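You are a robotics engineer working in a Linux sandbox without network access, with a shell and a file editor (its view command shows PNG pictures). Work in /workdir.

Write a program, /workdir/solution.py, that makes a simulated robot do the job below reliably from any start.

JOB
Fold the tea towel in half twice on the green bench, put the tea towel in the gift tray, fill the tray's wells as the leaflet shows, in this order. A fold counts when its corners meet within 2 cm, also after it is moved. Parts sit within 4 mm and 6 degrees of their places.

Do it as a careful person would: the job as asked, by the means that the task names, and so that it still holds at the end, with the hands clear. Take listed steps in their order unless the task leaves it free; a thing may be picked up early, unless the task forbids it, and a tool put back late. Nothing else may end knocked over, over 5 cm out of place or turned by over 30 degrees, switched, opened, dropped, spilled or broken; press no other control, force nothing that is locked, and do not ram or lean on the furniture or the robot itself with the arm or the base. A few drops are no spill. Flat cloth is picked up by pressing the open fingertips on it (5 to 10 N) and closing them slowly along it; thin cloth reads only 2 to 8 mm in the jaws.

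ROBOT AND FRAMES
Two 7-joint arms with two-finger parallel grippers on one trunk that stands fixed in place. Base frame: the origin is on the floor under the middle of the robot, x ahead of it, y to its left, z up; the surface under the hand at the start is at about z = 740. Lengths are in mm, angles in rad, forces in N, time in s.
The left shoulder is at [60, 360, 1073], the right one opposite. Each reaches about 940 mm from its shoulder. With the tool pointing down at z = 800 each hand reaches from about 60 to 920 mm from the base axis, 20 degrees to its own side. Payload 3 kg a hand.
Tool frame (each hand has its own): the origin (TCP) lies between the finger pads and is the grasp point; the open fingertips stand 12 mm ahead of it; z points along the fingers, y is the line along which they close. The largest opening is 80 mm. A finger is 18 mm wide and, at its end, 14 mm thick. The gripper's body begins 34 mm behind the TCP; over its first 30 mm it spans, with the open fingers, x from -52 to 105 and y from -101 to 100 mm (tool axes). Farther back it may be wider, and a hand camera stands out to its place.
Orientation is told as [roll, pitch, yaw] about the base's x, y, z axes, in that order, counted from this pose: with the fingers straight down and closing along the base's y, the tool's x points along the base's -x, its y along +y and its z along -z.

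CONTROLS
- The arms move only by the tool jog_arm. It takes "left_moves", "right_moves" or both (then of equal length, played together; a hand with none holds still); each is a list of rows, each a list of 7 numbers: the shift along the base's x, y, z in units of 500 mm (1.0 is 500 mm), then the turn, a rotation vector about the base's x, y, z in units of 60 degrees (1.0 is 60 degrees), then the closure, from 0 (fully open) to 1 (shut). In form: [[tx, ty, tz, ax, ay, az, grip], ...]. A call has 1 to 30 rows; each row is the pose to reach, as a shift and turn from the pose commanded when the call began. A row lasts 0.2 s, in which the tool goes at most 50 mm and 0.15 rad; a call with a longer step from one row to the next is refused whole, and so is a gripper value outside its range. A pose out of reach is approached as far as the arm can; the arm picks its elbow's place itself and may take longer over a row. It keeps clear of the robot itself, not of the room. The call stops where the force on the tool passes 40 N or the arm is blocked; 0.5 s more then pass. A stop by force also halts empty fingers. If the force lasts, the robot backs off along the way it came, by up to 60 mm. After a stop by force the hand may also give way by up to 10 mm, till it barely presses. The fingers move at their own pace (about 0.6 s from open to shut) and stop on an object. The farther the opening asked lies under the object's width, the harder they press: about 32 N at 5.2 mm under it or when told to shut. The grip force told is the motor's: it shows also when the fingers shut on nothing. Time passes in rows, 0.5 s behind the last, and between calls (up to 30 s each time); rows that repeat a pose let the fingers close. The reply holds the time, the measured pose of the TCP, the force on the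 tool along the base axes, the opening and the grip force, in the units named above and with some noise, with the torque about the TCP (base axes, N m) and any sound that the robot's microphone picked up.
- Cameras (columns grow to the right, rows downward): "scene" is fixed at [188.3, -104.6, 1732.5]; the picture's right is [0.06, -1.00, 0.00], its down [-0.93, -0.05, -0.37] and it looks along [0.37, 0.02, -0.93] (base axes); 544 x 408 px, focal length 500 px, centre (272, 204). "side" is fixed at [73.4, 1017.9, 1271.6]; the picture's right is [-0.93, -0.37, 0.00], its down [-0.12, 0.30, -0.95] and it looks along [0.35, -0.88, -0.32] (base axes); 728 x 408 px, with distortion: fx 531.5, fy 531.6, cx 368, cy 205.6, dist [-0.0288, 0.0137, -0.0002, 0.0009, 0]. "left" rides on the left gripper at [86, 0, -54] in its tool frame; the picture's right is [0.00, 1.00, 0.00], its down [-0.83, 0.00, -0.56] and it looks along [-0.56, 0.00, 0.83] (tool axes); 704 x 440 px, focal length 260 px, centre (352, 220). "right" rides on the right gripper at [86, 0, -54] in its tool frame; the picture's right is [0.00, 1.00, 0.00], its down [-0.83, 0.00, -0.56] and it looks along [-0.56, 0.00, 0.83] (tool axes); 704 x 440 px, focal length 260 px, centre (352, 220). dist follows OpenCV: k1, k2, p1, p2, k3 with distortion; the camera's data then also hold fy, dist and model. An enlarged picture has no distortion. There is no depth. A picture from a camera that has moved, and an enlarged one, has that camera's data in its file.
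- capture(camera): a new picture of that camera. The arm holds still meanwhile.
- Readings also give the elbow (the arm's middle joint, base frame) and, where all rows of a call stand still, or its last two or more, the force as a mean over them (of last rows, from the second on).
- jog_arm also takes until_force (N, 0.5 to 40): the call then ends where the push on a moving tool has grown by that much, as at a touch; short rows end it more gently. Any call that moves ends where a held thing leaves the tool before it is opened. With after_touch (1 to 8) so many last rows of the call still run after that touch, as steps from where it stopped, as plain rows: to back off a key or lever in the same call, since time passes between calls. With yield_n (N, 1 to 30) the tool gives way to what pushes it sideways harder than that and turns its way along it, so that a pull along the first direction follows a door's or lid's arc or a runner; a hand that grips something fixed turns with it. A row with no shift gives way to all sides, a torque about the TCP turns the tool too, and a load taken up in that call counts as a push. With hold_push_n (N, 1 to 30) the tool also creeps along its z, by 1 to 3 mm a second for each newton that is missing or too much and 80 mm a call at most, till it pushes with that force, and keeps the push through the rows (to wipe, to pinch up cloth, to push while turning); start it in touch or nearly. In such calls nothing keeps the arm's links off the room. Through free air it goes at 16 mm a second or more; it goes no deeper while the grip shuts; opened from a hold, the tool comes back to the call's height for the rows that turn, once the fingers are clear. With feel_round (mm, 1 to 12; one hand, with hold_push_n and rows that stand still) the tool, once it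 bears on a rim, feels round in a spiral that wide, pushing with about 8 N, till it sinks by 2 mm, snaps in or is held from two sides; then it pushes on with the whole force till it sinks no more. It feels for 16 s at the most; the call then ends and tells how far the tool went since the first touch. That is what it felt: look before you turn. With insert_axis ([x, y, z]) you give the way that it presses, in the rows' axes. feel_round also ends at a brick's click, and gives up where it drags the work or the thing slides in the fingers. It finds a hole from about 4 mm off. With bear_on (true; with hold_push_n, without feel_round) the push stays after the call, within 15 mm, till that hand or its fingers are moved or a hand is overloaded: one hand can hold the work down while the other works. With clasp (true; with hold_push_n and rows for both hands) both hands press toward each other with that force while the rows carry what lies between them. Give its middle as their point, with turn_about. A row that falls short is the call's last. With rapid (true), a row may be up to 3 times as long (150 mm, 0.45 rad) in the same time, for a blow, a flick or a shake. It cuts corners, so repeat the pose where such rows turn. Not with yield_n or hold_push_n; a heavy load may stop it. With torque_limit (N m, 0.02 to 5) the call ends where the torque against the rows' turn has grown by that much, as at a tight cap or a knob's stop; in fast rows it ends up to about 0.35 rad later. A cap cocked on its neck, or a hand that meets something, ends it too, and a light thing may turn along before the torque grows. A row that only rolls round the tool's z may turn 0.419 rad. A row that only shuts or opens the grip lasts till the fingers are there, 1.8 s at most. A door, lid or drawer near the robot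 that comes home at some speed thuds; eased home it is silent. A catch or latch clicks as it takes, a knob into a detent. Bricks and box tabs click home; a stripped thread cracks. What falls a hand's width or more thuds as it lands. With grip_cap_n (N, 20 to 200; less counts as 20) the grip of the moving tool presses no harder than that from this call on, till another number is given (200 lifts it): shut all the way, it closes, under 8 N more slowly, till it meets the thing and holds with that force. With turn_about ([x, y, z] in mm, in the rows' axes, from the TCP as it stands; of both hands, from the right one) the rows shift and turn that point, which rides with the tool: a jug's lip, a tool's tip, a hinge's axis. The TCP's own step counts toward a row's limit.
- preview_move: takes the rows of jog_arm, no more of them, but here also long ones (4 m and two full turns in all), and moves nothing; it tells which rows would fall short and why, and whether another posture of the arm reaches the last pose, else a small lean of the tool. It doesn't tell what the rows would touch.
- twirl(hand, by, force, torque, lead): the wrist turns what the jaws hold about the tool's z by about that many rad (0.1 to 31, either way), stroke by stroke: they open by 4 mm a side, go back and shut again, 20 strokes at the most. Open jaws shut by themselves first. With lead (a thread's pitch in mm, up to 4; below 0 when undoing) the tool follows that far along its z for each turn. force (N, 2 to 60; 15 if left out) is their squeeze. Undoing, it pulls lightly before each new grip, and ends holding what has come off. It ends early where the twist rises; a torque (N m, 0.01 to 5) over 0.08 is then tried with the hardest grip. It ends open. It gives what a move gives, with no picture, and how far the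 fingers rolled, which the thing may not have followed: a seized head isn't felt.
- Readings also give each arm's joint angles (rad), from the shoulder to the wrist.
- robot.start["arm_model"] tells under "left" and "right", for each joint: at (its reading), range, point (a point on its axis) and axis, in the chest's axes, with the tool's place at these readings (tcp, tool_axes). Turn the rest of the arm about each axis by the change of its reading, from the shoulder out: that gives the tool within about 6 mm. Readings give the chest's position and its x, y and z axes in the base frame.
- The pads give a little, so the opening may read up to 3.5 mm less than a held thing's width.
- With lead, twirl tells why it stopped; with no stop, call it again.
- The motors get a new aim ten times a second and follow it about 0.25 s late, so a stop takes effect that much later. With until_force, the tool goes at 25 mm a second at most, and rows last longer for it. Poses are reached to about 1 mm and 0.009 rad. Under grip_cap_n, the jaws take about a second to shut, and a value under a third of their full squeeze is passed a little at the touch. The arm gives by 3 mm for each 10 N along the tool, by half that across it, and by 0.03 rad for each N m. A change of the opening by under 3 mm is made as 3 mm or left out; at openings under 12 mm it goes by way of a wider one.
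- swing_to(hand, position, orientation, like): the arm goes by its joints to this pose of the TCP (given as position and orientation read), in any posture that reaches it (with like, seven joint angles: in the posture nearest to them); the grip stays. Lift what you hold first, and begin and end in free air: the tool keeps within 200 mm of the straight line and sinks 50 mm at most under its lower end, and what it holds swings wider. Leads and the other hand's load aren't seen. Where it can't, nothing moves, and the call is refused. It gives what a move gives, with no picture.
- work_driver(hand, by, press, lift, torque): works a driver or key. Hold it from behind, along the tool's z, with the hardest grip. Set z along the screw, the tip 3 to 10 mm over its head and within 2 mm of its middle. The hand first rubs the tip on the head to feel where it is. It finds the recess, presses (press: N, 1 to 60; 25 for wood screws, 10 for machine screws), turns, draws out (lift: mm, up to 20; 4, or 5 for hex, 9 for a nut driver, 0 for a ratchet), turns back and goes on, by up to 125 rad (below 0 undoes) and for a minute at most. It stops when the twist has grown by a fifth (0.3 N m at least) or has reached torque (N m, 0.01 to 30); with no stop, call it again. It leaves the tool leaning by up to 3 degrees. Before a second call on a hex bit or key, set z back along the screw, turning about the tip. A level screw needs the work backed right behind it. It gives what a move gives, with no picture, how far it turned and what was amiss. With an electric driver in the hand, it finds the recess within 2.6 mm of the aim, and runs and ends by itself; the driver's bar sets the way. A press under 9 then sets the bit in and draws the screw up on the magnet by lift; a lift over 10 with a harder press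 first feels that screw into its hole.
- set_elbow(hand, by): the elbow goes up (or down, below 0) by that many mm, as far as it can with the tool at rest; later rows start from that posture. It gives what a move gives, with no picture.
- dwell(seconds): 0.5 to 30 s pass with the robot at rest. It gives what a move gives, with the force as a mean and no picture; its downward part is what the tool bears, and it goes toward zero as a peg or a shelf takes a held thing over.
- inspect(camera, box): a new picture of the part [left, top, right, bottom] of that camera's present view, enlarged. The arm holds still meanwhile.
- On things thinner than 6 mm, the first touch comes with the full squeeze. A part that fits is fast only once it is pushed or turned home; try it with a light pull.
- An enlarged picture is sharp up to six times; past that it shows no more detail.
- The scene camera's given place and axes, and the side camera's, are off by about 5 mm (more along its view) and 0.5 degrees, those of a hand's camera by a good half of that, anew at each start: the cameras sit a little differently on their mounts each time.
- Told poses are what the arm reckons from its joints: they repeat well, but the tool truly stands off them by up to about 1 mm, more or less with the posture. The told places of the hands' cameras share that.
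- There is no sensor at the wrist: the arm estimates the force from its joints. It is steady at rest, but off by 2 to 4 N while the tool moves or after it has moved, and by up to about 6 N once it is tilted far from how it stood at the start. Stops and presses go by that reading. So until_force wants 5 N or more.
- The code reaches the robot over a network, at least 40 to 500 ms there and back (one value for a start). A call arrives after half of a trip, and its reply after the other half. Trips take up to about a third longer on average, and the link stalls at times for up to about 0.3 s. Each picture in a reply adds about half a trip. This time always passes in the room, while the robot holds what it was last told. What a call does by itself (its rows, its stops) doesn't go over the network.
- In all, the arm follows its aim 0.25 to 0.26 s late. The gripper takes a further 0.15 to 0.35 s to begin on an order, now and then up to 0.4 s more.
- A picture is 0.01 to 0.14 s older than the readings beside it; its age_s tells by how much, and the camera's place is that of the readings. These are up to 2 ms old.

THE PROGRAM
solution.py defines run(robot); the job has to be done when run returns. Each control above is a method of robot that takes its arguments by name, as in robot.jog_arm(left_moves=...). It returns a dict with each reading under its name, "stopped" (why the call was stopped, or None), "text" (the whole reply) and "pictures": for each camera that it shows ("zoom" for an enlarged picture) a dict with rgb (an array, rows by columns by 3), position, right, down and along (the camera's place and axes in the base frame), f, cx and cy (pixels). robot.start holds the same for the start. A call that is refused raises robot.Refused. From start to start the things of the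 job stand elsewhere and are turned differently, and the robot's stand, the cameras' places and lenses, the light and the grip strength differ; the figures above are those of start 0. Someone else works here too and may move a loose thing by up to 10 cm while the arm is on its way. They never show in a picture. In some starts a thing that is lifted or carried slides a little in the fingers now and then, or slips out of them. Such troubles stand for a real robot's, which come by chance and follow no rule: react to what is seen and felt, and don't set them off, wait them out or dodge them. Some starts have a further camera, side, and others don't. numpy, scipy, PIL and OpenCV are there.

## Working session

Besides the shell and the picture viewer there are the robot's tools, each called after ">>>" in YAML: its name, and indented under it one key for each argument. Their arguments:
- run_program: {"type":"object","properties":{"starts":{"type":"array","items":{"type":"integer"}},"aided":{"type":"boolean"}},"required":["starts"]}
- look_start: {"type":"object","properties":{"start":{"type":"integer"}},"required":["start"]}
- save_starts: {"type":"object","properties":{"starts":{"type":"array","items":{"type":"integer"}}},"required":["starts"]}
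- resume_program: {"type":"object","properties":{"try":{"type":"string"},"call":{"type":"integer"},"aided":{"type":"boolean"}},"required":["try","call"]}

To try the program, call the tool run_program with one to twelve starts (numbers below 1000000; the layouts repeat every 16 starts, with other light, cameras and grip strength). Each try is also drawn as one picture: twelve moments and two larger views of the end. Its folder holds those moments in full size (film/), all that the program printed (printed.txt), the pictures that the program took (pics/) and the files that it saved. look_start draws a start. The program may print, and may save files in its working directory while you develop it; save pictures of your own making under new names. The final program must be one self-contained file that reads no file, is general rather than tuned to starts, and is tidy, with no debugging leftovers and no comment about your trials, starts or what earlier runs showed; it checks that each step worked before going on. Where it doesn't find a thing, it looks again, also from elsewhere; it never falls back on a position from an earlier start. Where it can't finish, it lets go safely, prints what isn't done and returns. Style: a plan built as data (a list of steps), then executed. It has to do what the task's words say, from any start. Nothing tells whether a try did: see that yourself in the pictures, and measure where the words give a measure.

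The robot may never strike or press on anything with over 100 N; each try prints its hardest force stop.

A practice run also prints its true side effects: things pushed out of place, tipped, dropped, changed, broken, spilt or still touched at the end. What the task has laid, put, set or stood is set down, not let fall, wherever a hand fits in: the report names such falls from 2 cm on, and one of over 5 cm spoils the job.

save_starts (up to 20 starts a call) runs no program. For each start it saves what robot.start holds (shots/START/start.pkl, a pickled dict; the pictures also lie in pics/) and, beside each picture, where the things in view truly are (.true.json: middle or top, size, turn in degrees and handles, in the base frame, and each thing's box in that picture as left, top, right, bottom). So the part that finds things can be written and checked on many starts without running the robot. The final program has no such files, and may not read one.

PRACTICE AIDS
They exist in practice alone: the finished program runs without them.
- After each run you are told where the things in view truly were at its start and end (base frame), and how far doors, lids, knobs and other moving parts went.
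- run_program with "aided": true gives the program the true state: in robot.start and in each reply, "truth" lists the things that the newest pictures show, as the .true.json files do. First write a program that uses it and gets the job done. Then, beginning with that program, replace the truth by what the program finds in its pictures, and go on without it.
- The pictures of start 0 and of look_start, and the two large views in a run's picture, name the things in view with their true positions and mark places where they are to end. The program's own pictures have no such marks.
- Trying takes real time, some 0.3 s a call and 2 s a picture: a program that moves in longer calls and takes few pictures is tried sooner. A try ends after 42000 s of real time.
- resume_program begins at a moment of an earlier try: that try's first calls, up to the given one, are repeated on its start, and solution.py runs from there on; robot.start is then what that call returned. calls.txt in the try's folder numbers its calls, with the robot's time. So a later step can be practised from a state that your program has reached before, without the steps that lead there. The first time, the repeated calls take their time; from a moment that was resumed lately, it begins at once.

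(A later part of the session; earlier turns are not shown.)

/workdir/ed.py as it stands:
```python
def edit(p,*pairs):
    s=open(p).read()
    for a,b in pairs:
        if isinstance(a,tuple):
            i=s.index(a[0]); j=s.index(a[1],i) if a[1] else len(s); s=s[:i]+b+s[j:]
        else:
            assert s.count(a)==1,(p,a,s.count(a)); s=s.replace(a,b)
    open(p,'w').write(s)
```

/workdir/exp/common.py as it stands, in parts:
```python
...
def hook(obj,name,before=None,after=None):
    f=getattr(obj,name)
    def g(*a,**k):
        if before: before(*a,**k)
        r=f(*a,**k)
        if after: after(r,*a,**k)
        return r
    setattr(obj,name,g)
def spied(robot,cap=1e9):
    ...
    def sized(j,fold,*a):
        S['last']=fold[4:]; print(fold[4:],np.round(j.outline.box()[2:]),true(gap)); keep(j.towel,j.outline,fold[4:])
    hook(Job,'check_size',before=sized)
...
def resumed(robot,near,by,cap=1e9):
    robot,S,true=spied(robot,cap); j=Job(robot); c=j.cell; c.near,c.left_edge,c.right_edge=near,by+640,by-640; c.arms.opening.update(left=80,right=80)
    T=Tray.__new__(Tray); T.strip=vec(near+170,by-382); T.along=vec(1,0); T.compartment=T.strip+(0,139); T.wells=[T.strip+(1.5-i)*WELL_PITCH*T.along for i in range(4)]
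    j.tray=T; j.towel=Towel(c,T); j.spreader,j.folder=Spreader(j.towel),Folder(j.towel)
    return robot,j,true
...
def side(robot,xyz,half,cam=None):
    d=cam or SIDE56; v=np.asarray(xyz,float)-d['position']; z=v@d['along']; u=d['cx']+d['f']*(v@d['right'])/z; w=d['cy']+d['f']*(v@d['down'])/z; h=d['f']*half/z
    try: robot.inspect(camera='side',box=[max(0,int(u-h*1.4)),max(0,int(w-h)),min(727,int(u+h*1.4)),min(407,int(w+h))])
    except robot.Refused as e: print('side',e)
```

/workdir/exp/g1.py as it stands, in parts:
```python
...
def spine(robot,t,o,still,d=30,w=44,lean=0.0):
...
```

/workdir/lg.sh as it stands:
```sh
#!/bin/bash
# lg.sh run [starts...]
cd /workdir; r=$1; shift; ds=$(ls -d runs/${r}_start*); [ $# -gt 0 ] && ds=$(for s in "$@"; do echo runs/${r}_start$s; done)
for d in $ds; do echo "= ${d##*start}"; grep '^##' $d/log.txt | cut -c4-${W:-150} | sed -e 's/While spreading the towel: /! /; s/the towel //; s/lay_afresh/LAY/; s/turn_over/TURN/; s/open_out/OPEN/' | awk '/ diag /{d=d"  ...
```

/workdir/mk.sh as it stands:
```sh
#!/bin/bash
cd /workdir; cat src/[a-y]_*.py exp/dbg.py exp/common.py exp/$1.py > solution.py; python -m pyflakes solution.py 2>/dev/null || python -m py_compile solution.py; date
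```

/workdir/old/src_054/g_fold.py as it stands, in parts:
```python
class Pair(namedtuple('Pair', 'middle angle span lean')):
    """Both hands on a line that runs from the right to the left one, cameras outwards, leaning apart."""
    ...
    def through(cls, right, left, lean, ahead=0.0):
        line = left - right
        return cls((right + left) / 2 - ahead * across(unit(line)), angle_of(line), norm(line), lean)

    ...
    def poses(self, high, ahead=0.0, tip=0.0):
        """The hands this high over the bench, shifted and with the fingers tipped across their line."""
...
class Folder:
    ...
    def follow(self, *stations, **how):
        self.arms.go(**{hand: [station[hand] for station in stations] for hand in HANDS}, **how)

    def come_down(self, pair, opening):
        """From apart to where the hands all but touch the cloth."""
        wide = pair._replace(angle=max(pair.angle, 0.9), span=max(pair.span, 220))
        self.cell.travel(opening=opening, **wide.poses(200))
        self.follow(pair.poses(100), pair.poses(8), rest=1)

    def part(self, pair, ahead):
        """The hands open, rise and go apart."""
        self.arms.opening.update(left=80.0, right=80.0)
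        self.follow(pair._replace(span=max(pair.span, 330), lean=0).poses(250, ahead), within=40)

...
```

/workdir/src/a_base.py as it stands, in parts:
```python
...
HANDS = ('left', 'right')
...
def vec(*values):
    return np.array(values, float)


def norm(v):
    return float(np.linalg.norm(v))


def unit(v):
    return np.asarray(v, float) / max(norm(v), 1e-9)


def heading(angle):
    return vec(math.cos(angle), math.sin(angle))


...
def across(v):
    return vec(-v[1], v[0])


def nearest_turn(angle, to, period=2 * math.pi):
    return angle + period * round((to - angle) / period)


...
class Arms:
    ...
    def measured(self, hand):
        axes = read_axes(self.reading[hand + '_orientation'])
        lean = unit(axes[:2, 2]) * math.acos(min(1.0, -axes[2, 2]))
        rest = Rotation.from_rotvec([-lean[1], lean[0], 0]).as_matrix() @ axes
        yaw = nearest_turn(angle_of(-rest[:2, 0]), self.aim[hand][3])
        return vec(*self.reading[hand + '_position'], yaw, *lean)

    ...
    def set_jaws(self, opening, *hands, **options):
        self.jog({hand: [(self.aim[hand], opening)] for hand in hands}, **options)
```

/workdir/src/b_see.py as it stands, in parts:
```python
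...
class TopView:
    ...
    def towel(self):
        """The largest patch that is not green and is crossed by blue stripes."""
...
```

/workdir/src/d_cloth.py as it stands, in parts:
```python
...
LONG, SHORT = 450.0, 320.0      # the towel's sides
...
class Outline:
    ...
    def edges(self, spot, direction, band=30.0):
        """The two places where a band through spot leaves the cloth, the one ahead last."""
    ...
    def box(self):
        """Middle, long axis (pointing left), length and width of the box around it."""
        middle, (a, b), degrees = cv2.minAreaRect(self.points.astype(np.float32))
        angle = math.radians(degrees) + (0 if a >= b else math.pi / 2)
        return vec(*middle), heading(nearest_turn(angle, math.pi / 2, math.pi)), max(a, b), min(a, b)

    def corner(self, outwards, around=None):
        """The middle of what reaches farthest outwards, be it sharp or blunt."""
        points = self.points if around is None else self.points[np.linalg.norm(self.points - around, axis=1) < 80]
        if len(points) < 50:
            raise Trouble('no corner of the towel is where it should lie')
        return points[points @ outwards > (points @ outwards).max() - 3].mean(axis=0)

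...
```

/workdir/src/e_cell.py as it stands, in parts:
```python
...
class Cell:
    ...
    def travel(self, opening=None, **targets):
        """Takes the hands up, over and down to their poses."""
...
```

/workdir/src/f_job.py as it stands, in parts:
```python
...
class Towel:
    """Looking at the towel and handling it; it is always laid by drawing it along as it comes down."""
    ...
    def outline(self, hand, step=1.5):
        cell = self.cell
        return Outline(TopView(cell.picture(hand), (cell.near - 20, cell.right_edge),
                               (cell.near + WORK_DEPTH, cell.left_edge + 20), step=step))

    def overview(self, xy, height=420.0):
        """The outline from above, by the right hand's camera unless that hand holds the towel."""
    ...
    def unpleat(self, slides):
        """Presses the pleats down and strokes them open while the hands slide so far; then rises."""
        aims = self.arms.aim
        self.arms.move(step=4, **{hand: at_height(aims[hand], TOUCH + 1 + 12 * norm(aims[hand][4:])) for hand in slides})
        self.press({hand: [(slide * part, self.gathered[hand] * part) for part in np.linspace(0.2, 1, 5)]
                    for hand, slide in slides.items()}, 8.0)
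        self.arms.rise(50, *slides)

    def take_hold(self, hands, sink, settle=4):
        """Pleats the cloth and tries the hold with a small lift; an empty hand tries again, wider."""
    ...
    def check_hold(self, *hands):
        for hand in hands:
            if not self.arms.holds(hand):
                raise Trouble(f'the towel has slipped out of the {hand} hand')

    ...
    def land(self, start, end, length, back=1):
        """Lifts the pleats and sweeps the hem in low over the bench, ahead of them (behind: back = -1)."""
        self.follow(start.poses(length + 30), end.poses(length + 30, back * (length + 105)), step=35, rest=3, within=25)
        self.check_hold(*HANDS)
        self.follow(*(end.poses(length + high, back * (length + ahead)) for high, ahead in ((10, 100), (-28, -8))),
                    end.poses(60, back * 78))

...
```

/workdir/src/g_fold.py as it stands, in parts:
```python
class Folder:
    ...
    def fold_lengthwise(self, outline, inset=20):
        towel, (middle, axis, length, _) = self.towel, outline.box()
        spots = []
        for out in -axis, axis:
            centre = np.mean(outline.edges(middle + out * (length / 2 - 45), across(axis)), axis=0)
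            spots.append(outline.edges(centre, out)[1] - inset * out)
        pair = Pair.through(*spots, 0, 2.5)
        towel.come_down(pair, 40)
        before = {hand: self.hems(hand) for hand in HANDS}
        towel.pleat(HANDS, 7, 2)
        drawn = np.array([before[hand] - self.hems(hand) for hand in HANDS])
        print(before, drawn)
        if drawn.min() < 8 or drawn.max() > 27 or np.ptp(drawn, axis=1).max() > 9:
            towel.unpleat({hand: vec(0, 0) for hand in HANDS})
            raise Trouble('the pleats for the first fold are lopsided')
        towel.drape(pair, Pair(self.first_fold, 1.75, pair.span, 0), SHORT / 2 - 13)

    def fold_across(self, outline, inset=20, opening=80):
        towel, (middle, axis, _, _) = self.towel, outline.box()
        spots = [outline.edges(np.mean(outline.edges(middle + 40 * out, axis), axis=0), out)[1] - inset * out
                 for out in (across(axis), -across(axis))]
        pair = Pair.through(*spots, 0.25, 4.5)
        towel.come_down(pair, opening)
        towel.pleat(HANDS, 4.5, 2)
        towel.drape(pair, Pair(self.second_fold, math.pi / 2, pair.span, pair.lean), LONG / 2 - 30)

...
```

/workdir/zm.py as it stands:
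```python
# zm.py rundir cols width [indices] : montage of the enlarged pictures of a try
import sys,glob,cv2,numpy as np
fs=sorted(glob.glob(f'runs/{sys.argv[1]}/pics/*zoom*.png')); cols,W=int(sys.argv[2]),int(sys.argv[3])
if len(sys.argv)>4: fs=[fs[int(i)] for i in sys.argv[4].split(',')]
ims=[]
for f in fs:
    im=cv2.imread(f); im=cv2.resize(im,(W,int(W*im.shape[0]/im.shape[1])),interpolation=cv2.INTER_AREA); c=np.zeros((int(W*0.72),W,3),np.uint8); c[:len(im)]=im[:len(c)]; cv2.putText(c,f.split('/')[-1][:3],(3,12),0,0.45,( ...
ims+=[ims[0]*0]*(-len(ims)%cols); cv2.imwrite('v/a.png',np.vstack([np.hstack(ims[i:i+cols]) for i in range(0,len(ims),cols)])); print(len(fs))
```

View /workdir/v/a.png

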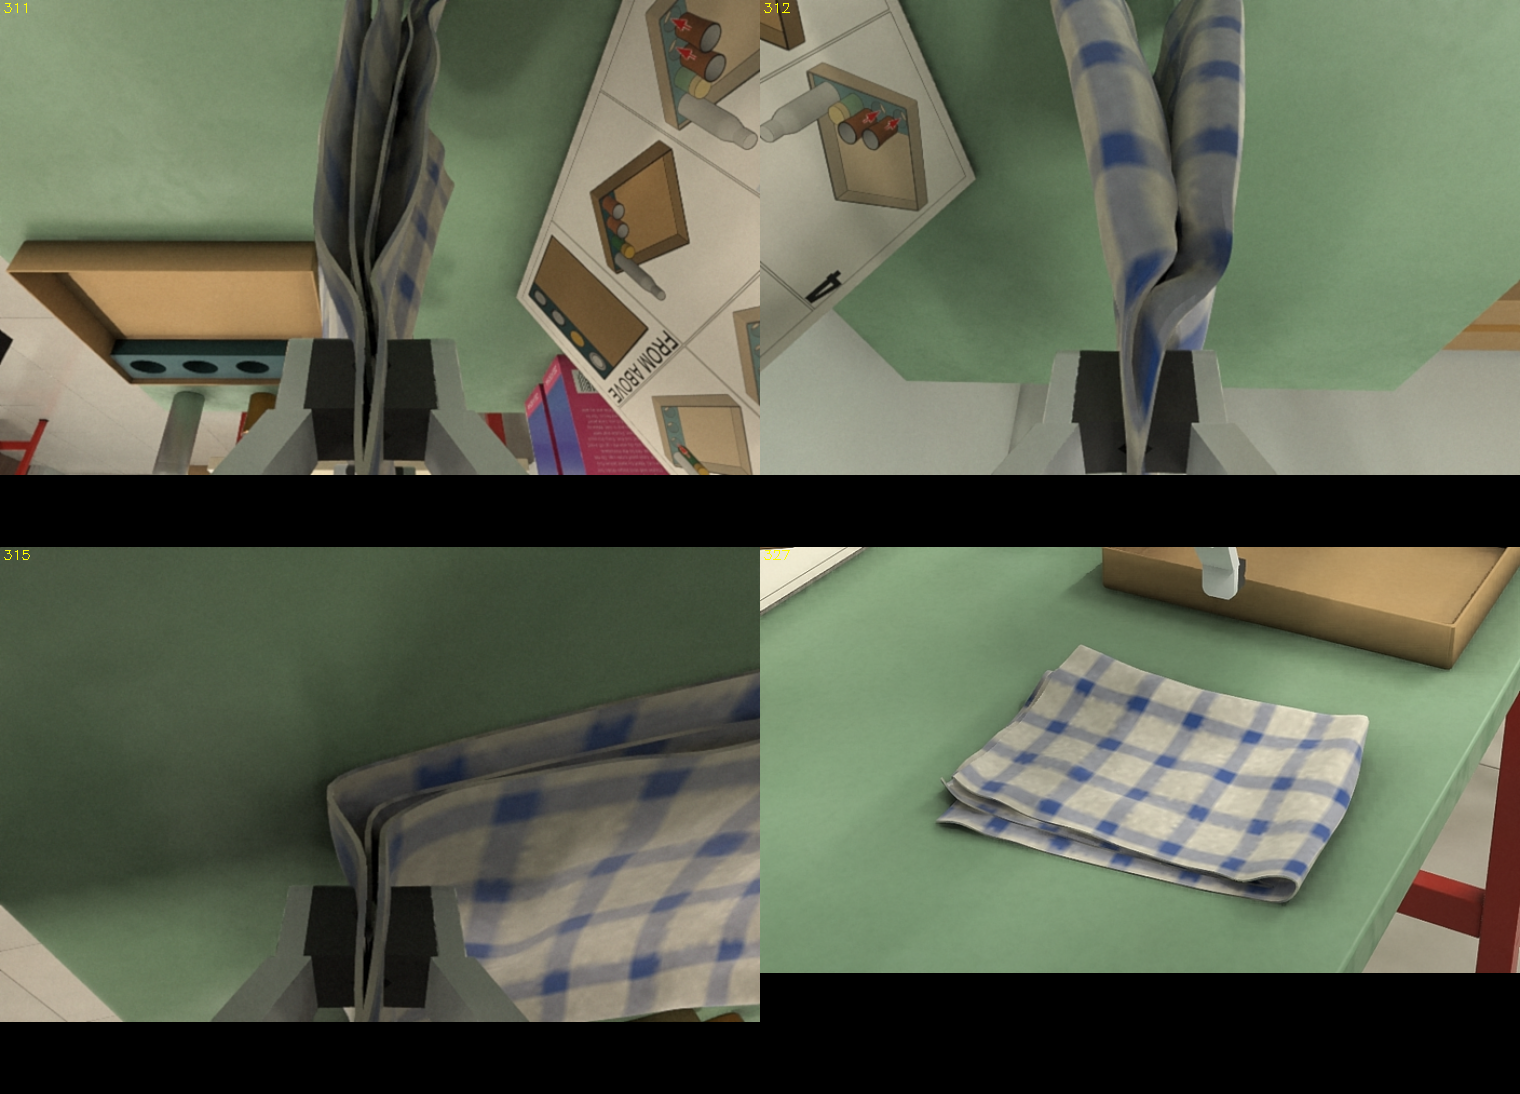

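```bash
cd /workdir && python - <<'E'
from ed import edit
edit('src/d_cloth.py',
('    def corner(self, outwards, around=None):','''    def spine(self):
        """The right and the left end of the line that runs midway between its long edges."""
        middle, axis, length, _ = self.box()
        right, left = (np.mean(self.edges(middle + out * (length / 2 - 50), across(axis)), axis=0)
                       for out in (-axis, axis))
        return np.array(self.edges(right, unit(left - right)))

    def corner(self, outwards, around=None):'''))
edit('src/g_fold.py',
(('        towel, (middle, axis, length, _) = self.towel, outline.box()\n        spots = []','        towel.come_down(pair, 40)'),
'''        towel, (right, left) = self.towel, outline.spine()
        pair = Pair.through(right + inset * unit(left - right), left - inset * unit(left - right), 0, 2.5)
'''),
('''        towel, (middle, axis, _, _) = self.towel, outline.box()
        spots = [outline.edges(np.mean''','''        towel, (right, left) = self.towel, outline.spine()
        middle, axis = (right + left) / 2, unit(left - right)
        spots = [outline.edges(np.mean'''))
E
cat >> exp/common.py <<'E'
def rel(robot,T,tag):
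    """corners in the frame of the hands: ahead of their line, and outwards of the nearer / left hand"""
    l,r=(T.arms.measured(h)[:2] for h in HANDS); u=unit(l-r); c=robot.cor; wide=norm(l-r)>250
    out=[[(q[:2]-l)@-across(u),max((q[:2]-l)@u,(r-q[:2])@u) if wide else (q[:2]-l)@u,q[2]-740] for q in c]
    print(' ',tag,str(np.round(out).astype(int).tolist()).replace(', ',','),'top',int(robot.T['tea towel'][0]['top_z']-740))
def watch(robot):
    hook(Towel,'land',before=lambda t,*a:rel(robot,t,'pleated'),after=lambda r,t,*a:rel(robot,t,'landed'))
    hook(Towel,'check_hold',before=lambda t,*a:rel(robot,t,'held'))
E
sed -i 's/print(fold\[4:\],np.round(j.outline.box()\[2:\]),true(gap))/print(fold[4:],np.round(j.outline.box()[2:]),true(gap),true(lambda r:r.T["tea towel"][0]["top_z"]-740))/' exp/common.py
cat > exp/x5.py <<'E'
SIDE56={'position': [194.1, 699.7, 1229.0], 'right': [-0.8881, -0.4597, 0.0], 'down': [-0.1921, 0.3712, -0.9085], 'along': [0.4176, -0.8068, -0.4179], 'f': 484.0, 'cx': 368.0, 'cy': 205.6}
def drape(self, start, end, length, back=1):
    def station(high, ahead, tip=0.0):
        return end.poses(high, back * ahead, back * tip)
    self.land(start, end, length, back)
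    self.follow(station(44, 45, 0.5), station(34, 10, 0.5), step=30)
    self.check_hold(*HANDS)
    for h in HANDS: self.arms.robot.inspect(camera=h,box=[172,130,532,390])
    self.arms.set_jaws(80, *HANDS)
    for h in HANDS: self.arms.robot.inspect(camera=h,box=[172,130,532,390])
    self.follow(station(40, -35, 0.5), station(100, -40), step=30, within=40)
    self.part(end)
Towel.drape=drape
def run(robot):
    robot,j,true=resumed(robot,380,0); S=j.spreader; T=j.towel; c=j.cell; watch(robot)
    try:
        j.outline=T.outline('right')
        for f in j.fold_lengthwise,j.fold_across:
            try: f()
            except Trouble as e: print(e)
        side(robot,[*j.outline.middle,745],130)
    except Exception: print('CRASH',traceback.format_exc()[-140:])
E
./mk.sh x5
```

```text
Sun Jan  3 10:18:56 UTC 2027
```

>>> resume_program:
  try: "073_start56"
  call: 236
  aided: true

```text
start 56: the program ran to its end; ended at 646 s after 40 calls; force stops 0; side effects: none; picture: runs/074_start56/film.png
truly, at the start (base frame, mm): tea towel middle [589.0, 253.0, 759.0], its own corners [[551.0, 177.0, 741.0], [627.0, 156.0, 741.0], [574.0, 331.0, 741.0], [508.0, 360.0, 741.0]], 26% lying open; green bench top [745.0, 0.0, 740.0], turned 90.0 degrees; gift tray top [550.0, -243.0, 744.0], turned 90.0 degrees; copper cup middle [661.0, -60.0, 770.0], turned 137.0 degrees; copper cup middle [758.0, -225.0, 770.0], turned -139.0 degrees; tea tin middle [805.0, -10.0, 775.0], turned 116.0 degrees; pocket flask middle [778.0, -418.0, 820.0], turned 134.0 degrees; gift tray middle [550.0, -280.0, 757.0], turned -90.0 degrees; gift leaflet middle [988.0, -21.0, 873.0], turned -88.0 degrees
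truly, at the end (base frame, mm): tea towel middle [533.0, 77.0, 746.0], its own corners [[626.0, 149.0, 741.0], [645.0, 140.0, 745.0], [648.0, 160.0, 746.0], [631.0, 164.0, 757.0]], 26% lying open; green bench top [745.0, 0.0, 740.0], turned 90.0 degrees; gift tray top [550.0, -243.0, 744.0], turned 90.0 degrees; copper cup middle [560.0, -566.0, 770.0], turned 139.0 degrees; copper cup middle [758.0, -225.0, 770.0], turned -139.0 degrees; tea tin middle [650.0, -567.0, 775.0], turned 118.0 degrees; pocket flask middle [440.0, -567.0, 820.0], turned 133.0 degrees
```

```bash
cd /workdir; ./lg.sh 074; python zm.py 074_start56 4 380
```

```text
= 56
#9 {'left': ([156.5, 172. ]), 'right': ([171.5, 163.5])} [[23.8 21.5] [15.  15.8]]
#9   pleated [[127,26,1],[-137,20,13],[-147,20,3],[140,15,9]] top 16 p[3.0,2.3]
#10   held [[-7,25,48],[-32,13,46],[18,17,30],[30,8,32]] top 189
#11   landed [[110,23,4],[94,5,1],[114,18,1],[117,10,15]] top 71
#12   held [[127,26,4],[116,6,1],[138,18,1],[141,10,15]] top 46
#21 first fold [464. 168.] GAPS 16 23 [2,8,14] [8,21,2] 24.0
#25   pleated [[-195,17,4],[-177,5,1],[185,13,1],[174,17,16]] top 25 p[6.1,4.9]
#26   held [[-4,10,31],[11,3,35],[26,18,28],[41,19,52]] top 245
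#27   landed [[143,19,1],[161,11,5],[164,30,6],[146,35,18]] top 80
#28   held [[167,18,1],[186,10,5],[189,29,6],[172,34,17]] top 52
#39 second fold [240. 180.] GAP 30 [[-12,-4,1],[8,-13,5],[10,7,6],[-6,11,17]] 37.0
9
```

View /workdir/v/a.png

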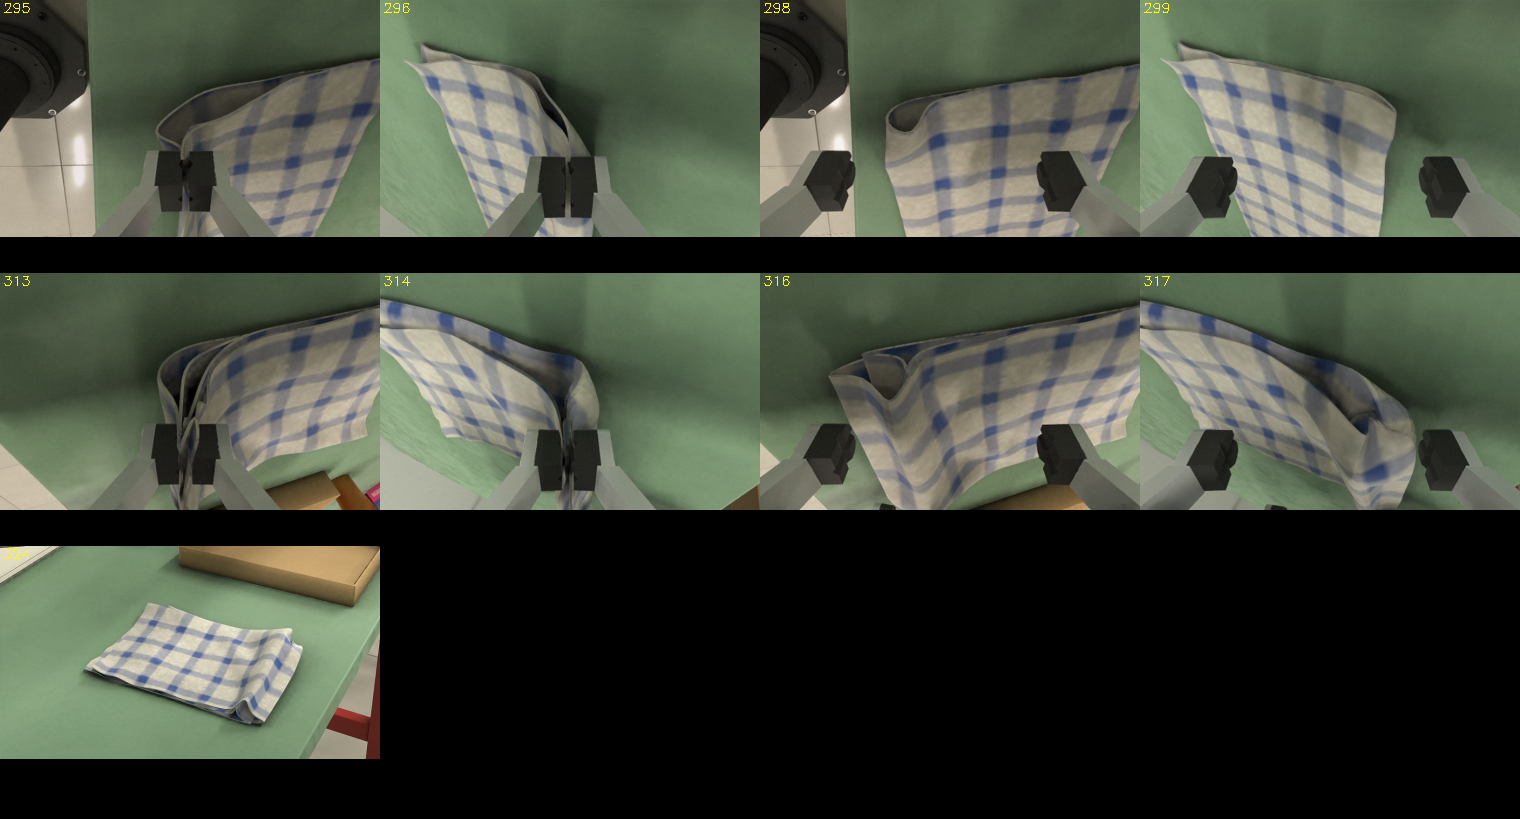

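```bash
cd /workdir && for r in 030 031 033 034 035 036 037 038 039 043 049 050 051 052; do echo "-- $r"; grep -a -E '^#' runs/${r}_start22/log.txt | tail -4 | cut -c1-190; done; sed -n 1,25p exp/f2.py | cut -c1-220
```

```text
-- 030
## #53 at 120 0 w80 push4 rows8 -> 4.2 z754.6 top 780.0 gaps 01:17 02:377 03:383 12:363 13:369 23:15 z[ 3  8 10  4] xy [[595, 102], [603, 116], [596, 479], [608, 485]]
## #57 at -120 0 w80 push7 rows8 -> 3.9 z755.2 top 782.0 gaps 01:18 02:415 03:420 12:397 13:402 23:13 z[1 3 9 4] xy [[562, 99], [568, 116], [601, 512], [612, 516]]
##    look #61 box 423 176 area 47 open 0.46 near 35 far 47 R 301 L 308 skew 21 z[0 8 7 3]
## #61 end gaps 01:21 02:415 03:420 12:399 13:403 23:13 z[1 8 9 4] xy [[591, 97], [602, 113], [601, 512], [612, 516]]
-- 031
## #43 off90 w40 in30 push12 rows2: R 3 -15 w2.5 asym -7.1 | L 1 -17 w2.2 asym -7.9 top 757.0
##     after open 0.94 near 4 far -3 R 16 L 14 skew 3 z[6 0 0 1]
## #49 off0 w56 in30 push7 rows3: R 13 -13 w2.2 asym 1.5 | L 28 -27 w2.8 asym 2.3 top 770.0
##     after open 0.95 near 10 far -0 R 7 L 12 skew -3 z[7 0 0 3]
-- 033
## #67 over max 241 at [672.0, -259.0, 770.0] rel [[-16, 121, -30], [-34, -103, 28], [-3, -112, 32], [52, 94, -30]] top 1024.0
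## #68 down max 224 at [668.0, -254.0, 746.0] rel [[-22, 118, -3], [-22, -100, 2], [-10, -106, 5], [52, 89, -5]] top 976.0
## #69 laid max 238 at [642.0, -292.0, 748.0] rel [[5, 136, 9], [-26, -90, -3], [-29, -98, 2], [49, 52, -7]] top 807.0
## #73 in tray max 239 at [642.0, -292.0, 748.0] rel [[5, 137, 9], [-26, -90, -3], [-29, -99, 2], [49, 53, -7]] top 807.0
-- 034
## #57 press [3.4] 4.3 s moved [[2, 26, 0], [3, 25, 0], [-8, -24, -1], [-7, -24, -1]] top 787.0
## #59 press [77.0] 7.7 s moved [[-5, -20, 0], [-5, -20, 0], [6, 32, 0], [5, 33, 0]] top 763.0
## #59 time: 440.9left_position: [513.6, 293.5, 754.5]left_orientation: [0.0, 0.005, -0.089]left_ft_force: [0.0, 0.5, 5.8]left_mean force: [-0.42, 0.23, 5.77]left_torque: [-0.13, -0.11, -0.2
## #60 end gaps 01:4 02:437 03:448 12:435 13:446 23:14 z[1 4 2 3] xy [[573, 72], [572, 74], [614, 507], [607, 519]]
-- 035
## #21 over max 207 at [640.0, -268.0, 778.0] rel [[-49, 116, -37], [-20, -84, 13], [27, -50, 60], [43, 18, -37]] top 1030.0
## #22 down max 228 at [634.0, -272.0, 754.0] rel [[-46, 132, 0], [-24, -96, -8], [23, -58, 20], [47, 22, -12]] top 966.0
## #23 laid max 222 at [605.0, -268.0, 762.0] rel [[-47, 112, 20], [-14, -104, -16], [8, -46, 12], [52, 38, -16]] top 798.0
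## #27 in tray max 223 at [605.0, -267.0, 760.0] rel [[-47, 113, 22], [-14, -104, -14], [9, -47, 8], [51, 37, -16]] top 795.0
-- 036
## #37 press [14.0] 4.4 s moved [[11, 26, 1], [10, 26, 2], [-2, 4, -1], [0, 2, -2]] top 761.0
## #40 up 3.6 [[4, 6, -1], [4, 21, -4], [-1, 3, 0], [-3, 3, 1]]
## #42 press [65.8] 2.2 s moved [[-1, -8, -1], [2, -9, -4], [0, 0, 0], [0, 0, 0]] top 764.0
## #43 end gaps 01:14 02:390 03:401 12:377 13:388 23:16 z[1 7 1 3] xy [[667, 110], [666, 123], [640, 499], [628, 509]]
-- 037
## #20 over w7.8 F[-1.6 -1.9 -0.1] max 53 [[8, -100, -204], [-11, -51, -204], [27, -72, -183], [15, -58, -193]] top 1043.0
## #21 down w7.8 F[ 0.2  0.4 -1.3] max 68 [[10, -91, -208], [-13, -27, -211], [17, -76, -183], [9, -60, -193]] top 980.0
## #23 laid w8.1 F[ 0.7 -2.7  4.1] max 70 [[197, -64, 25], [195, -9, -19], [178, -55, 17], [181, -50, 5]] top 789.0
## #27 in tray max 70 at [602.0, -387.0, 771.0] rel [[8, -19, 18], [8, 35, -26], [-10, -11, 9], [-6, -6, -2]] top 789.0
-- 038
## #10 low w3.1 max 47 [[183, -70, -44], [147, -57, -46], [173, -82, -45], [194, -63, -44]] top 814.0
## #11 laid w3.4 max 39 [[195, -59, -16], [163, -49, -17], [180, -74, -15], [202, -53, -14]] top 786.0
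## #13 released max 39 at [614.0, 91.0, 742.0] rel [[10, 0, 0], [-22, 10, -1], [-4, -16, 0], [17, 6, 2]] top 772.0
## #15 RESUME max 39 at [614.0, 91.0, 742.0] rel [[10, 0, 0], [-22, 10, -1], [-4, -16, 0], [17, 6, 2]] top 772.0
-- 039
## #10 low w3.1 max 48 [[183, -65, -43], [151, -60, -47], [174, -67, -41], [193, -36, -44]] top 817.0
## #11 laid w3.4 max 48 [[196, -68, -14], [164, -63, -18], [185, -68, -12], [205, -39, -14]] top 787.0
## #13 released max 48 at [616.0, 90.0, 744.0] rel [[8, -8, 1], [-24, -3, -3], [-2, -9, 2], [18, 21, 0]] top 762.0
## #15 RESUME max 48 at [616.0, 90.0, 744.0] rel [[8, -8, 1], [-24, -3, -3], [-2, -9, 2], [18, 21, 0]] top 762.0
-- 043
## #23 over w7.8 max 68 [[-16, -1, 12], [-4, -12, -26], [-14, -17, -54], [-16, -7, -29]] top 1055.0
## #24 laid w7.8 max 59 [[-17, -1, 12], [-4, -15, -22], [-3, -45, -24], [-15, -14, -25]] top 798.0
## #26 press [71.7] 2.4 s moved [[-3, 8, -18], [0, -15, -3], [1, -5, 0], [0, -6, 0]] top 792.0
## #29 in tray max 62 at [396.0, -317.0, 750.0] rel [[-10, 30, 14], [6, -7, -5], [8, -27, -4], [-4, 3, -5]] top 794.0
-- 049
## #48   held [4.8, 6.4] z993 max 162 at [619.0, -286.0, 834.0] rel [[10, -79, -10], [-3, 51, 26], [-5, 80, 17], [-3, -51, -32]] top 1015.0
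## #49   held [5.0, 6.4] z769 max 156 at [571.0, -281.0, 750.0] rel [[24, -76, 5], [-25, 61, -1], [-13, 75, 0], [14, -60, -5]] top 792.0
## #50 press [72.0, 72.2] 7.0 s moved [[11, -1, 3], [21, -7, -1], [12, -3, -2], [6, 2, 0]] top 791.0
## #54 in tray max 154 at [584.0, -283.0, 750.0] rel [[23, -75, 8], [-17, 56, -2], [-13, 74, -2], [7, -56, -5]] top 788.0
-- 050
## #37 100 80 5 20 -> 3.4 3.4 [0.0, 0.0, -50.0, -36.0] after [-2.0, -1.0, -0.0, -14.0] 762.0
## #44 0 72 7 20 -> 1.4 1.4 [17.0, 21.0, -14.0, 0.0] after [10.0, 15.0, -13.0, 2.0] 771.0
## #51 -56 80 10 28 -> 2.8 2.5 [38.0, 40.0, 5.0, 3.0] after [-16.0, -11.0, 5.0, 3.0] 769.0
## #58 52 80 7 12 -> 1.1 1.1 [0.0, 0.0, -47.0, -27.0] after [0.0, 0.0, -5.0, -6.0] 769.0
-- 051
## #16 RESUME max 20 at [592.0, 144.0, 742.0] rel [[5, 0, 0], [6, 4, 2], [-13, 2, -2], [3, -8, -2]] top 761.0
## #19 press [6.7, 7.6] 7.3 s moved [[-30, 2, 0], [-33, 1, 0], [-30, 4, 0], [-30, 5, 0]] top 778.0
## #22   held [6.4, 7.0] z1023 max 21 at [618.0, -219.0, 846.0] rel [[3, -3, 0], [9, 5, 8], [-8, 1, -4], [-4, -3, -4]] top 1044.0
## #23   held [6.4, 7.0] z788 max 17 at [574.0, -222.0, 746.0] rel [[2, 3, 0], [2, 5, 2], [-6, -10, 0], [2, 1, -1]] top 807.0
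-- 052
def run(robot):
    robot,cell,t,A,note,look,flat=harness(robot)
    t.let_go(*HANDS)
    K,R=prepare(robot,cell,t)
    o=look()
    t.fold_lengthwise(o); o=look(); gaps(robot,'fold1'); A.move(right=shifted(A.aim['right'],dz=5)); gaps(robot,'RESUME')
    cell.travel(right=cell.rest_pose('right'))
    m,ax,L,W=o.box(); n=-across(ax)
    for s,d,c,w,push,rows in ((0,0,ax,80,7,8),(120,0,ax,80,12,8),(-120,-45,ax,72,7,2),(0,0,ax,72,7,2),(120,0,ax,80,4,8),(-120,0,n,80,7,8)):
        tryPinch(robot,t,'left',m+s*ax+d*n,c,w,push,rows,f'at {s} {d}')
    o=look(); gaps(robot,'end')
```

```bash
cd /workdir && cat exp/e9.py | cut -c1-200 | head -40; ls runs/011_start0/pics runs/015_start0/pics | grep png | tr '\n' ' '; cat runs/011_start0/printed.txt | cut -c1-170 | tail -14
```

```text
def gaps(b):
    c=b.cor; print('    gaps',{f'{i}{j}':round(float(np.linalg.norm(c[i]-c[j]))) for i in range(4) for j in range(i+1,4)})
def run(robot):
    b=Bot(robot); b.log('start'); c=b.cor[:,:2]
    e=(c[3]-c[0]); e/=np.linalg.norm(e); n=np.array([-e[1],e[0]]); a=math.atan2(e[1],e[0])
    mr=(c[0]+c[3])/2; pr=mr+n*20; pl=mr+n*298
    Rr=rpy(0,0,a+math.pi/2); Rl=rpy(0,0,a-math.pi/2)
    b.move('go',left=([*pl,900],Rl),right=([*pr,900],Rr))
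    pinch2(b,{'right':(pr,Rr,40),'left':(pl,Rl,40)})
    b.cap('right'); b.cap('left')
    Rr=rpy(0,0,math.pi/2); Rl=rpy(0,0,-math.pi/2)
    W=lambda x,z:dict(right=([x,50,z],Rr),left=([x,328,z],Rl))
    via(b,'lift',[dict(right=([*pr,900],),left=([*pl,900],)),W(620,1000),W(700,1000)]+[W(700,1000)]*3)
    b.cap('side')
    via(b,'lay',[W(690,965),W(620,935),W(430,775),W(390,762)])
    gaps(b); b.cap('side'); b.cap('right')
    b.move('open',right=(None,None,0.3),left=(None,None,0.3))
    b.move('up',left=([390,328,850],),right=([390,50,850],)); gaps(b)
    b.cap('side')
    b.move('look',left=([420,190,1050],rpy()),right=([400,-250,1000],rpy()))
    b.cap('left'); gaps(b)
      [357 1 744] [334 306 758] [722 366 741] [761 50 741] open 0.91 top 758.0
[lift] t=171.6 w=62  | l [699 328 998] F[0 -1 -2] w2.8 | r [699 49 999] F[2 -0 1] w2.7
      [693 16 782] [673 320 783] [693 348 790] [693 34 783] open 0.07 top 1003.0
[lay] t=175.5 w=82  | l [389 328 761] F[2 0 -1] w2.9 | r [390 49 761] F[2 1 1] w2.7
      [580 17 741] [583 335 741] [584 351 741] [593 34 744] open 0.48 top 765.0
    gaps {'01': 318, '02': 334, '03': 22, '12': 16, '13': 301, '23': 317}
[open] t=177.1 w=89  | l [389 328 761] F[1 0 -1] w55.6 | r [390 49 761] F[2 1 1] w55.4
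      [580 17 741] [583 335 741] [584 351 742] [593 34 744] open 0.5 top 758.0
[up] t=178.3 w=91  | l [390 328 848] F[-0 -1 -2] w55.6 | r [389 49 849] F[1 -0 0] w55.4
      [580 17 741] [583 335 741] [584 351 742] [593 34 744] open 0.5 top 758.0
    gaps {'01': 318, '02': 334, '03': 22, '12': 16, '13': 301, '23': 317}
[look] t=181.8 w=95  | l [419 190 1048] F[-0 -2 -2] w55.6 | r [399 -251 999] F[0 0 1] w55.4
      [580 17 741] [583 335 741] [584 351 742] [593 34 744] open 0.5 top 758.0
    gaps {'01': 318, '02': 334, '03': 22, '12': 16, '13': 301, '23': 317}ls: cannot access 'runs/011_start0/pics': No such file or directory
ls: cannot access 'runs/015_start0/pics': No such file or directory
```

```bash
cd /workdir && cat > exp/zig.py <<'E'
SIDE56={'position': [194.1, 699.7, 1229.0], 'right': [-0.8881, -0.4597, 0.0], 'down': [-0.1921, 0.3712, -0.9085], 'along': [0.4176, -0.8068, -0.4179], 'f': 484.0, 'cx': 368.0, 'cy': 205.6}
def take_edge(T, outline, out, flap, inset, opening, lean=0.0, sink=7):
    middle, axis, length, width = outline.box()
    along, size = (axis, length) if abs(axis @ out) < 0.7 else (across(axis), width)
    along = along * math.copysign(1, across(along) @ out)
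    spots = []
    for s in -along, along:
        on_line = outline.edges(middle + s * (size / 2 - 50), across(along))[1] - flap * across(along)
        spots.append(outline.edges(on_line, s)[1] - inset * s)
    pair = Pair.through(*spots, lean); pair = pair._replace(angle=nearest_turn(pair.angle, math.pi/2))
    wide = pair._replace(angle=np.clip(pair.angle, 0.9, math.pi-0.9), span=max(pair.span, 220))
    T.cell.travel(opening=opening, **wide.poses(200))
    T.follow(pair.poses(100), pair.poses(20), pair.poses(8), rest=1)
    rel(T.arms.robot,T,'before')
    T.take_hold(HANDS, sink); print(' pleats',[T.arms.width(h) for h in HANDS]); rel(T.arms.robot,T,'pleated')
    return pair
def zoom(T,box=(172,130,532,390)):
    for h in HANDS: T.arms.robot.inspect(camera=h,box=list(box))
def zigzag(T, pair, base, length, flap, opening):
    robot=T.arms.robot; near=flap+opening/2; H=length-near+7
    c=robot.cor; free=(c[:,:2]-pair.middle)@pair.ahead>100
    T.follow(pair.poses(H*0.6, H*0.3), base.poses(H+30,-95), step=35, rest=5, within=25); T.check_hold(*HANDS); rel(robot,T,'hanging'); zoom(T,(232,60,472,240))
    T.follow(base.poses(H+10,-90), base.poses(H-28,22), base.poses(H-130,140)); rel(robot,T,'landed')
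    T.follow(base.poses(H-length/2+5,length/2+5), base.poses(55,near+52), step=30); rel(robot,T,'back'); zoom(T,(0,0,704,440))
    c=robot.cor[:,:2]; f=c[free]; u=heading(base.angle); h=c[~free]; now=base.middle+(near+52)*base.ahead
    if norm(f[0]-f[1])>100:
        f=f[np.argsort(f@u)]; t=Pair.through(*f,pair.lean); t=t._replace(span=pair.span,angle=nearest_turn(t.angle,base.angle))
    else: t=base._replace(middle=f.mean(0)-u*((h.mean(0)-now)@u))
    print(' target',t.middle-base.middle,round(t.angle-base.angle,3))
    T.follow(t.poses(26,near+18), t.poses(14,near+4), step=20); rel(robot,T,'down')
    T.unpleat({hand:-(opening/2+4)*t.ahead for hand in HANDS}); rel(robot,T,'done'); T.part(t)
def seen(robot,T,xy,tag,true):
    o=T.overview(xy); print(tag,np.round(o.box()[2:]),true(gap),robot.T['tea towel'][0]['top_z']-740); side(robot,[*o.middle,745],150); return o
E
cat > exp/x6.py <<'E'
def run(robot):
    robot,j,true=resumed(robot,380,0); T=j.towel; c=j.cell
    try:
        p=take_edge(T,T.outline('right'),vec(0,-1),38,30,46)
        zigzag(T,p,Pair(vec(c.near+75,110),math.pi/2,p.span,0),LONG,38,46)
        o=seen(robot,T,vec(c.near+190,110),'F1',true)
        p=take_edge(T,o,vec(0,-1),50,24,70,0.1,4.5)
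        zigzag(T,p,Pair(vec(c.near+190,10),math.pi,p.span,p.lean),SHORT,50,70)
        o=seen(robot,T,vec(c.near+190,90),'F2',true)
    except Exception: print('CRASH',traceback.format_exc()[-240:])
E
sed -i 's|exp/common.py exp/$1.py|exp/common.py exp/zig.py exp/$1.py|' mk.sh; ./mk.sh x6
```

```text
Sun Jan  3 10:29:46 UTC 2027
```

>>> resume_program:
  try: "073_start56"
  call: 236
  aided: true

```text
start 56: the program ran to its end; ended at 625 s after 24 calls; force stops 0; side effects: none; picture: runs/075_start56/film.png
truly, at the start (base frame, mm): tea towel middle [589.0, 253.0, 759.0], its own corners [[551.0, 177.0, 741.0], [627.0, 156.0, 741.0], [574.0, 331.0, 741.0], [508.0, 360.0, 741.0]], 26% lying open; green bench top [745.0, 0.0, 740.0], turned 90.0 degrees; gift tray top [550.0, -243.0, 744.0], turned 90.0 degrees; copper cup middle [661.0, -60.0, 770.0], turned 137.0 degrees; copper cup middle [758.0, -225.0, 770.0], turned -139.0 degrees; tea tin middle [805.0, -10.0, 775.0], turned 116.0 degrees; pocket flask middle [778.0, -418.0, 820.0], turned 134.0 degrees; gift tray middle [550.0, -280.0, 757.0], turned -90.0 degrees; gift leaflet middle [988.0, -21.0, 873.0], turned -88.0 degrees
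truly, at the end (base frame, mm): tea towel middle [468.0, 115.0, 742.0], its own corners [[357.0, -53.0, 729.0], [365.0, 258.0, 704.0], [373.0, 270.0, 751.0], [388.0, -39.0, 747.0]], 52% lying open; green bench top [745.0, 0.0, 740.0], turned 90.0 degrees; gift tray top [550.0, -243.0, 744.0], turned 90.0 degrees; copper cup middle [560.0, -566.0, 770.0], turned 139.0 degrees; copper cup middle [758.0, -225.0, 770.0], turned -139.0 degrees; tea tin middle [650.0, -567.0, 775.0], turned 118.0 degrees; pocket flask middle [440.0, -567.0, 820.0], turned 133.0 degrees; gift tray middle [550.0, -280.0, 757.0], turned -90.0 degrees; gift leaflet middle [988.0, -21.0, 873.0], turned -88.0 degrees
```

```bash
cd /workdir; W=270 ./lg.sh 075; python zm.py 075_start56 4 380
```

```text
= 56
#3   before [[415,32,1],[416,23,13],[-37,27,2],[-36,27,4]] top 13
#6   pleated [[408,17,1],[394,36,13],[-18,24,11],[-15,23,9]] top 37 g[46,46] p[2.7,2.7]
#7   hanging [[18,21,11],[23,28,19],[-22,22,416],[-11,21,410]] top 440
#10   landed [[-213,29,5],[-227,23,1],[-22,22,258],[-11,21,250]] top 282
#11   back [[-186,30,5],[-196,23,1],[-21,21,46],[-12,22,38]] top 70
#13  target [-78.5  -2.5] 0.028
#14   down [[-75,24,5],[-75,26,-1],[-23,18,12],[-15,17,3]] top 29
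#17   done [[-61,27,-11],[-44,18,-36],[-36,30,11],[-30,13,7]] top 18
#21 F1 [363. 236.] GAPS 38 49 [31,14,18] [8,12,47] 18.0
#24 CRASH ^^^^^^^^^^^^^^^^^^^^^^^^^^^^^^^^^^^^^^^^^^^^^^^^^^^^^^^^^^^^^^^^^  File "solution.py", line 202, in go    raise Trouble(f'the {hand} hand stayed {miss:.0f} mm short: {stopped}')<run_path>.Trouble: the left hand stayed 127 mm short: None
5
```

```bash
cd /workdir && grep -v '^#' runs/075_start56/log.txt | grep -E '^(2|3|7|22|23|24) ' | cut -c1-420
```

```text
2 jog_arm take_edge>travel t=569  | l [509 177 953] F[1 -1 1] w46.0 J-0.6,-0.0,0.9,0.0,-0.5 | r [673 -30 952] F[3 1 2] w46.0 J0.1,0.6,0.5,-0.3,-1.6
3 jog_arm take_edge>follow t=572  | l [459 72 761] F[0 1 1] w46.0 J0.0,0.6,0.5,-0.7,1.2 | r [724 75 761] F[2 1 2] w46.0 J0.3,1.2,0.5,-0.6,-2.3
7 jog_arm zigzag>follow t=595  | l [360 243 1178] F[0 -2 0] w2.7 J0.1,-0.8,0.2,0.1,-1.4 | r [359 -23 1176] F[1 2 -0] w2.7 J0.2,-0.4,0.6,0.2,-0.9
22 inspect seen>side
23 jog_arm take_edge>travel t=622  | l [408 86 953] F[-0 0 1] w69.9 J0.0,-0.2,0.7,0.3,-0.4 | r [546 -86 953] F[3 2 2] w69.9 J0.5,0.2,0.0,0.1,-1.8
24 jog_arm take_edge>follow t=625  | l [392 26 885] F[-1 0 2] w69.9 J0.0,0.1,0.8,-0.3,0.7 | r [565 -19 878] F[1 -0 1] w69.9 J0.3,0.5,0.3,-0.1,-2.3 REACH left hand out of reach, approached as far as the arm can: row 6 (row 6: the arm would meet the other arm; short by 9.0 mm and 0.07 rad)
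```

View /workdir/v/a.png

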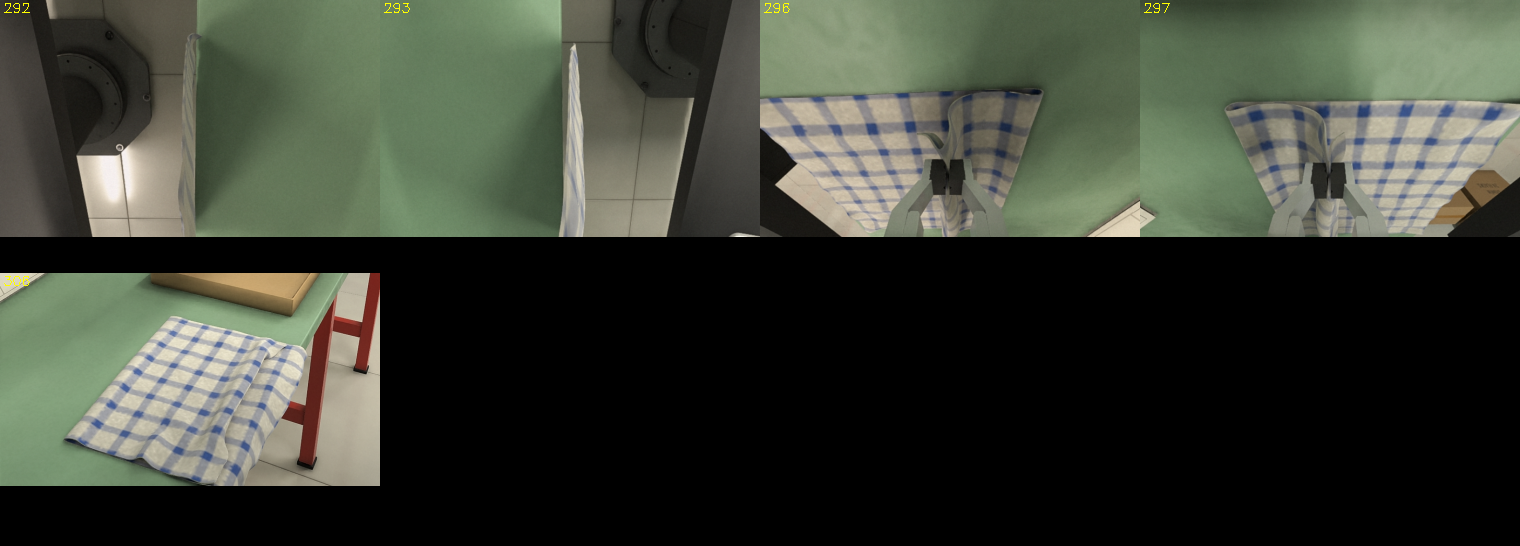

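```bash
cd /workdir && python - <<'E'
from ed import edit
edit('exp/zig.py',('H=length-near+7','H=length-near+12'),('base.poses(H+30,-95)','base.poses(H+30,-25)'),
('T.follow(base.poses(H+10,-90), base.poses(H-28,22), base.poses(H-130,140))','T.follow(base.poses(H+12,-20), base.poses(H-28,80), base.poses(H-110,160))'),
('base.poses(H-length/2+5,length/2+5)','base.poses(H-length/2,length/2+15)'))
edit('exp/x6.py',('50,24,70,0.1,4.5','50,24,70,0.25,4.5'),('c.near+75,110','c.near+70,160'),('vec(c.near+190,10)','vec(c.near+190,20)'),('vec(c.near+190,110)','vec(c.near+190,160)'))
E
./mk.sh x6
```

```text
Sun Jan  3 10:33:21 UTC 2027
```

>>> resume_program:
  try: "073_start56"
  call: 236
  aided: true

```text
start 56: the program ran to its end; ended at 648 s after 42 calls; force stops 0; side effects: none; picture: runs/076_start56/film.png
truly, at the start (base frame, mm): tea towel middle [589.0, 253.0, 759.0], its own corners [[551.0, 177.0, 741.0], [627.0, 156.0, 741.0], [574.0, 331.0, 741.0], [508.0, 360.0, 741.0]], 26% lying open; green bench top [745.0, 0.0, 740.0], turned 90.0 degrees; gift tray top [550.0, -243.0, 744.0], turned 90.0 degrees; copper cup middle [661.0, -60.0, 770.0], turned 137.0 degrees; copper cup middle [758.0, -225.0, 770.0], turned -139.0 degrees; tea tin middle [805.0, -10.0, 775.0], turned 116.0 degrees; pocket flask middle [778.0, -418.0, 820.0], turned 134.0 degrees; gift tray middle [550.0, -280.0, 757.0], turned -90.0 degrees; gift leaflet middle [988.0, -21.0, 873.0], turned -88.0 degrees
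truly, at the end (base frame, mm): tea towel middle [579.0, 98.0, 747.0], its own corners [[453.0, 140.0, 742.0], [444.0, 37.0, 752.0], [470.0, 45.0, 741.0], [512.0, 124.0, 743.0]], 30% lying open; green bench top [745.0, 0.0, 740.0], turned 90.0 degrees; gift tray top [550.0, -243.0, 744.0], turned 90.0 degrees; copper cup middle [560.0, -566.0, 770.0], turned 139.0 degrees; copper cup middle [758.0, -225.0, 770.0], turned -139.0 degrees; tea tin middle [650.0, -567.0, 775.0], turned 118.0 degrees; pocket flask middle [440.0, -567.0, 820.0], turned 133.0 degrees
```

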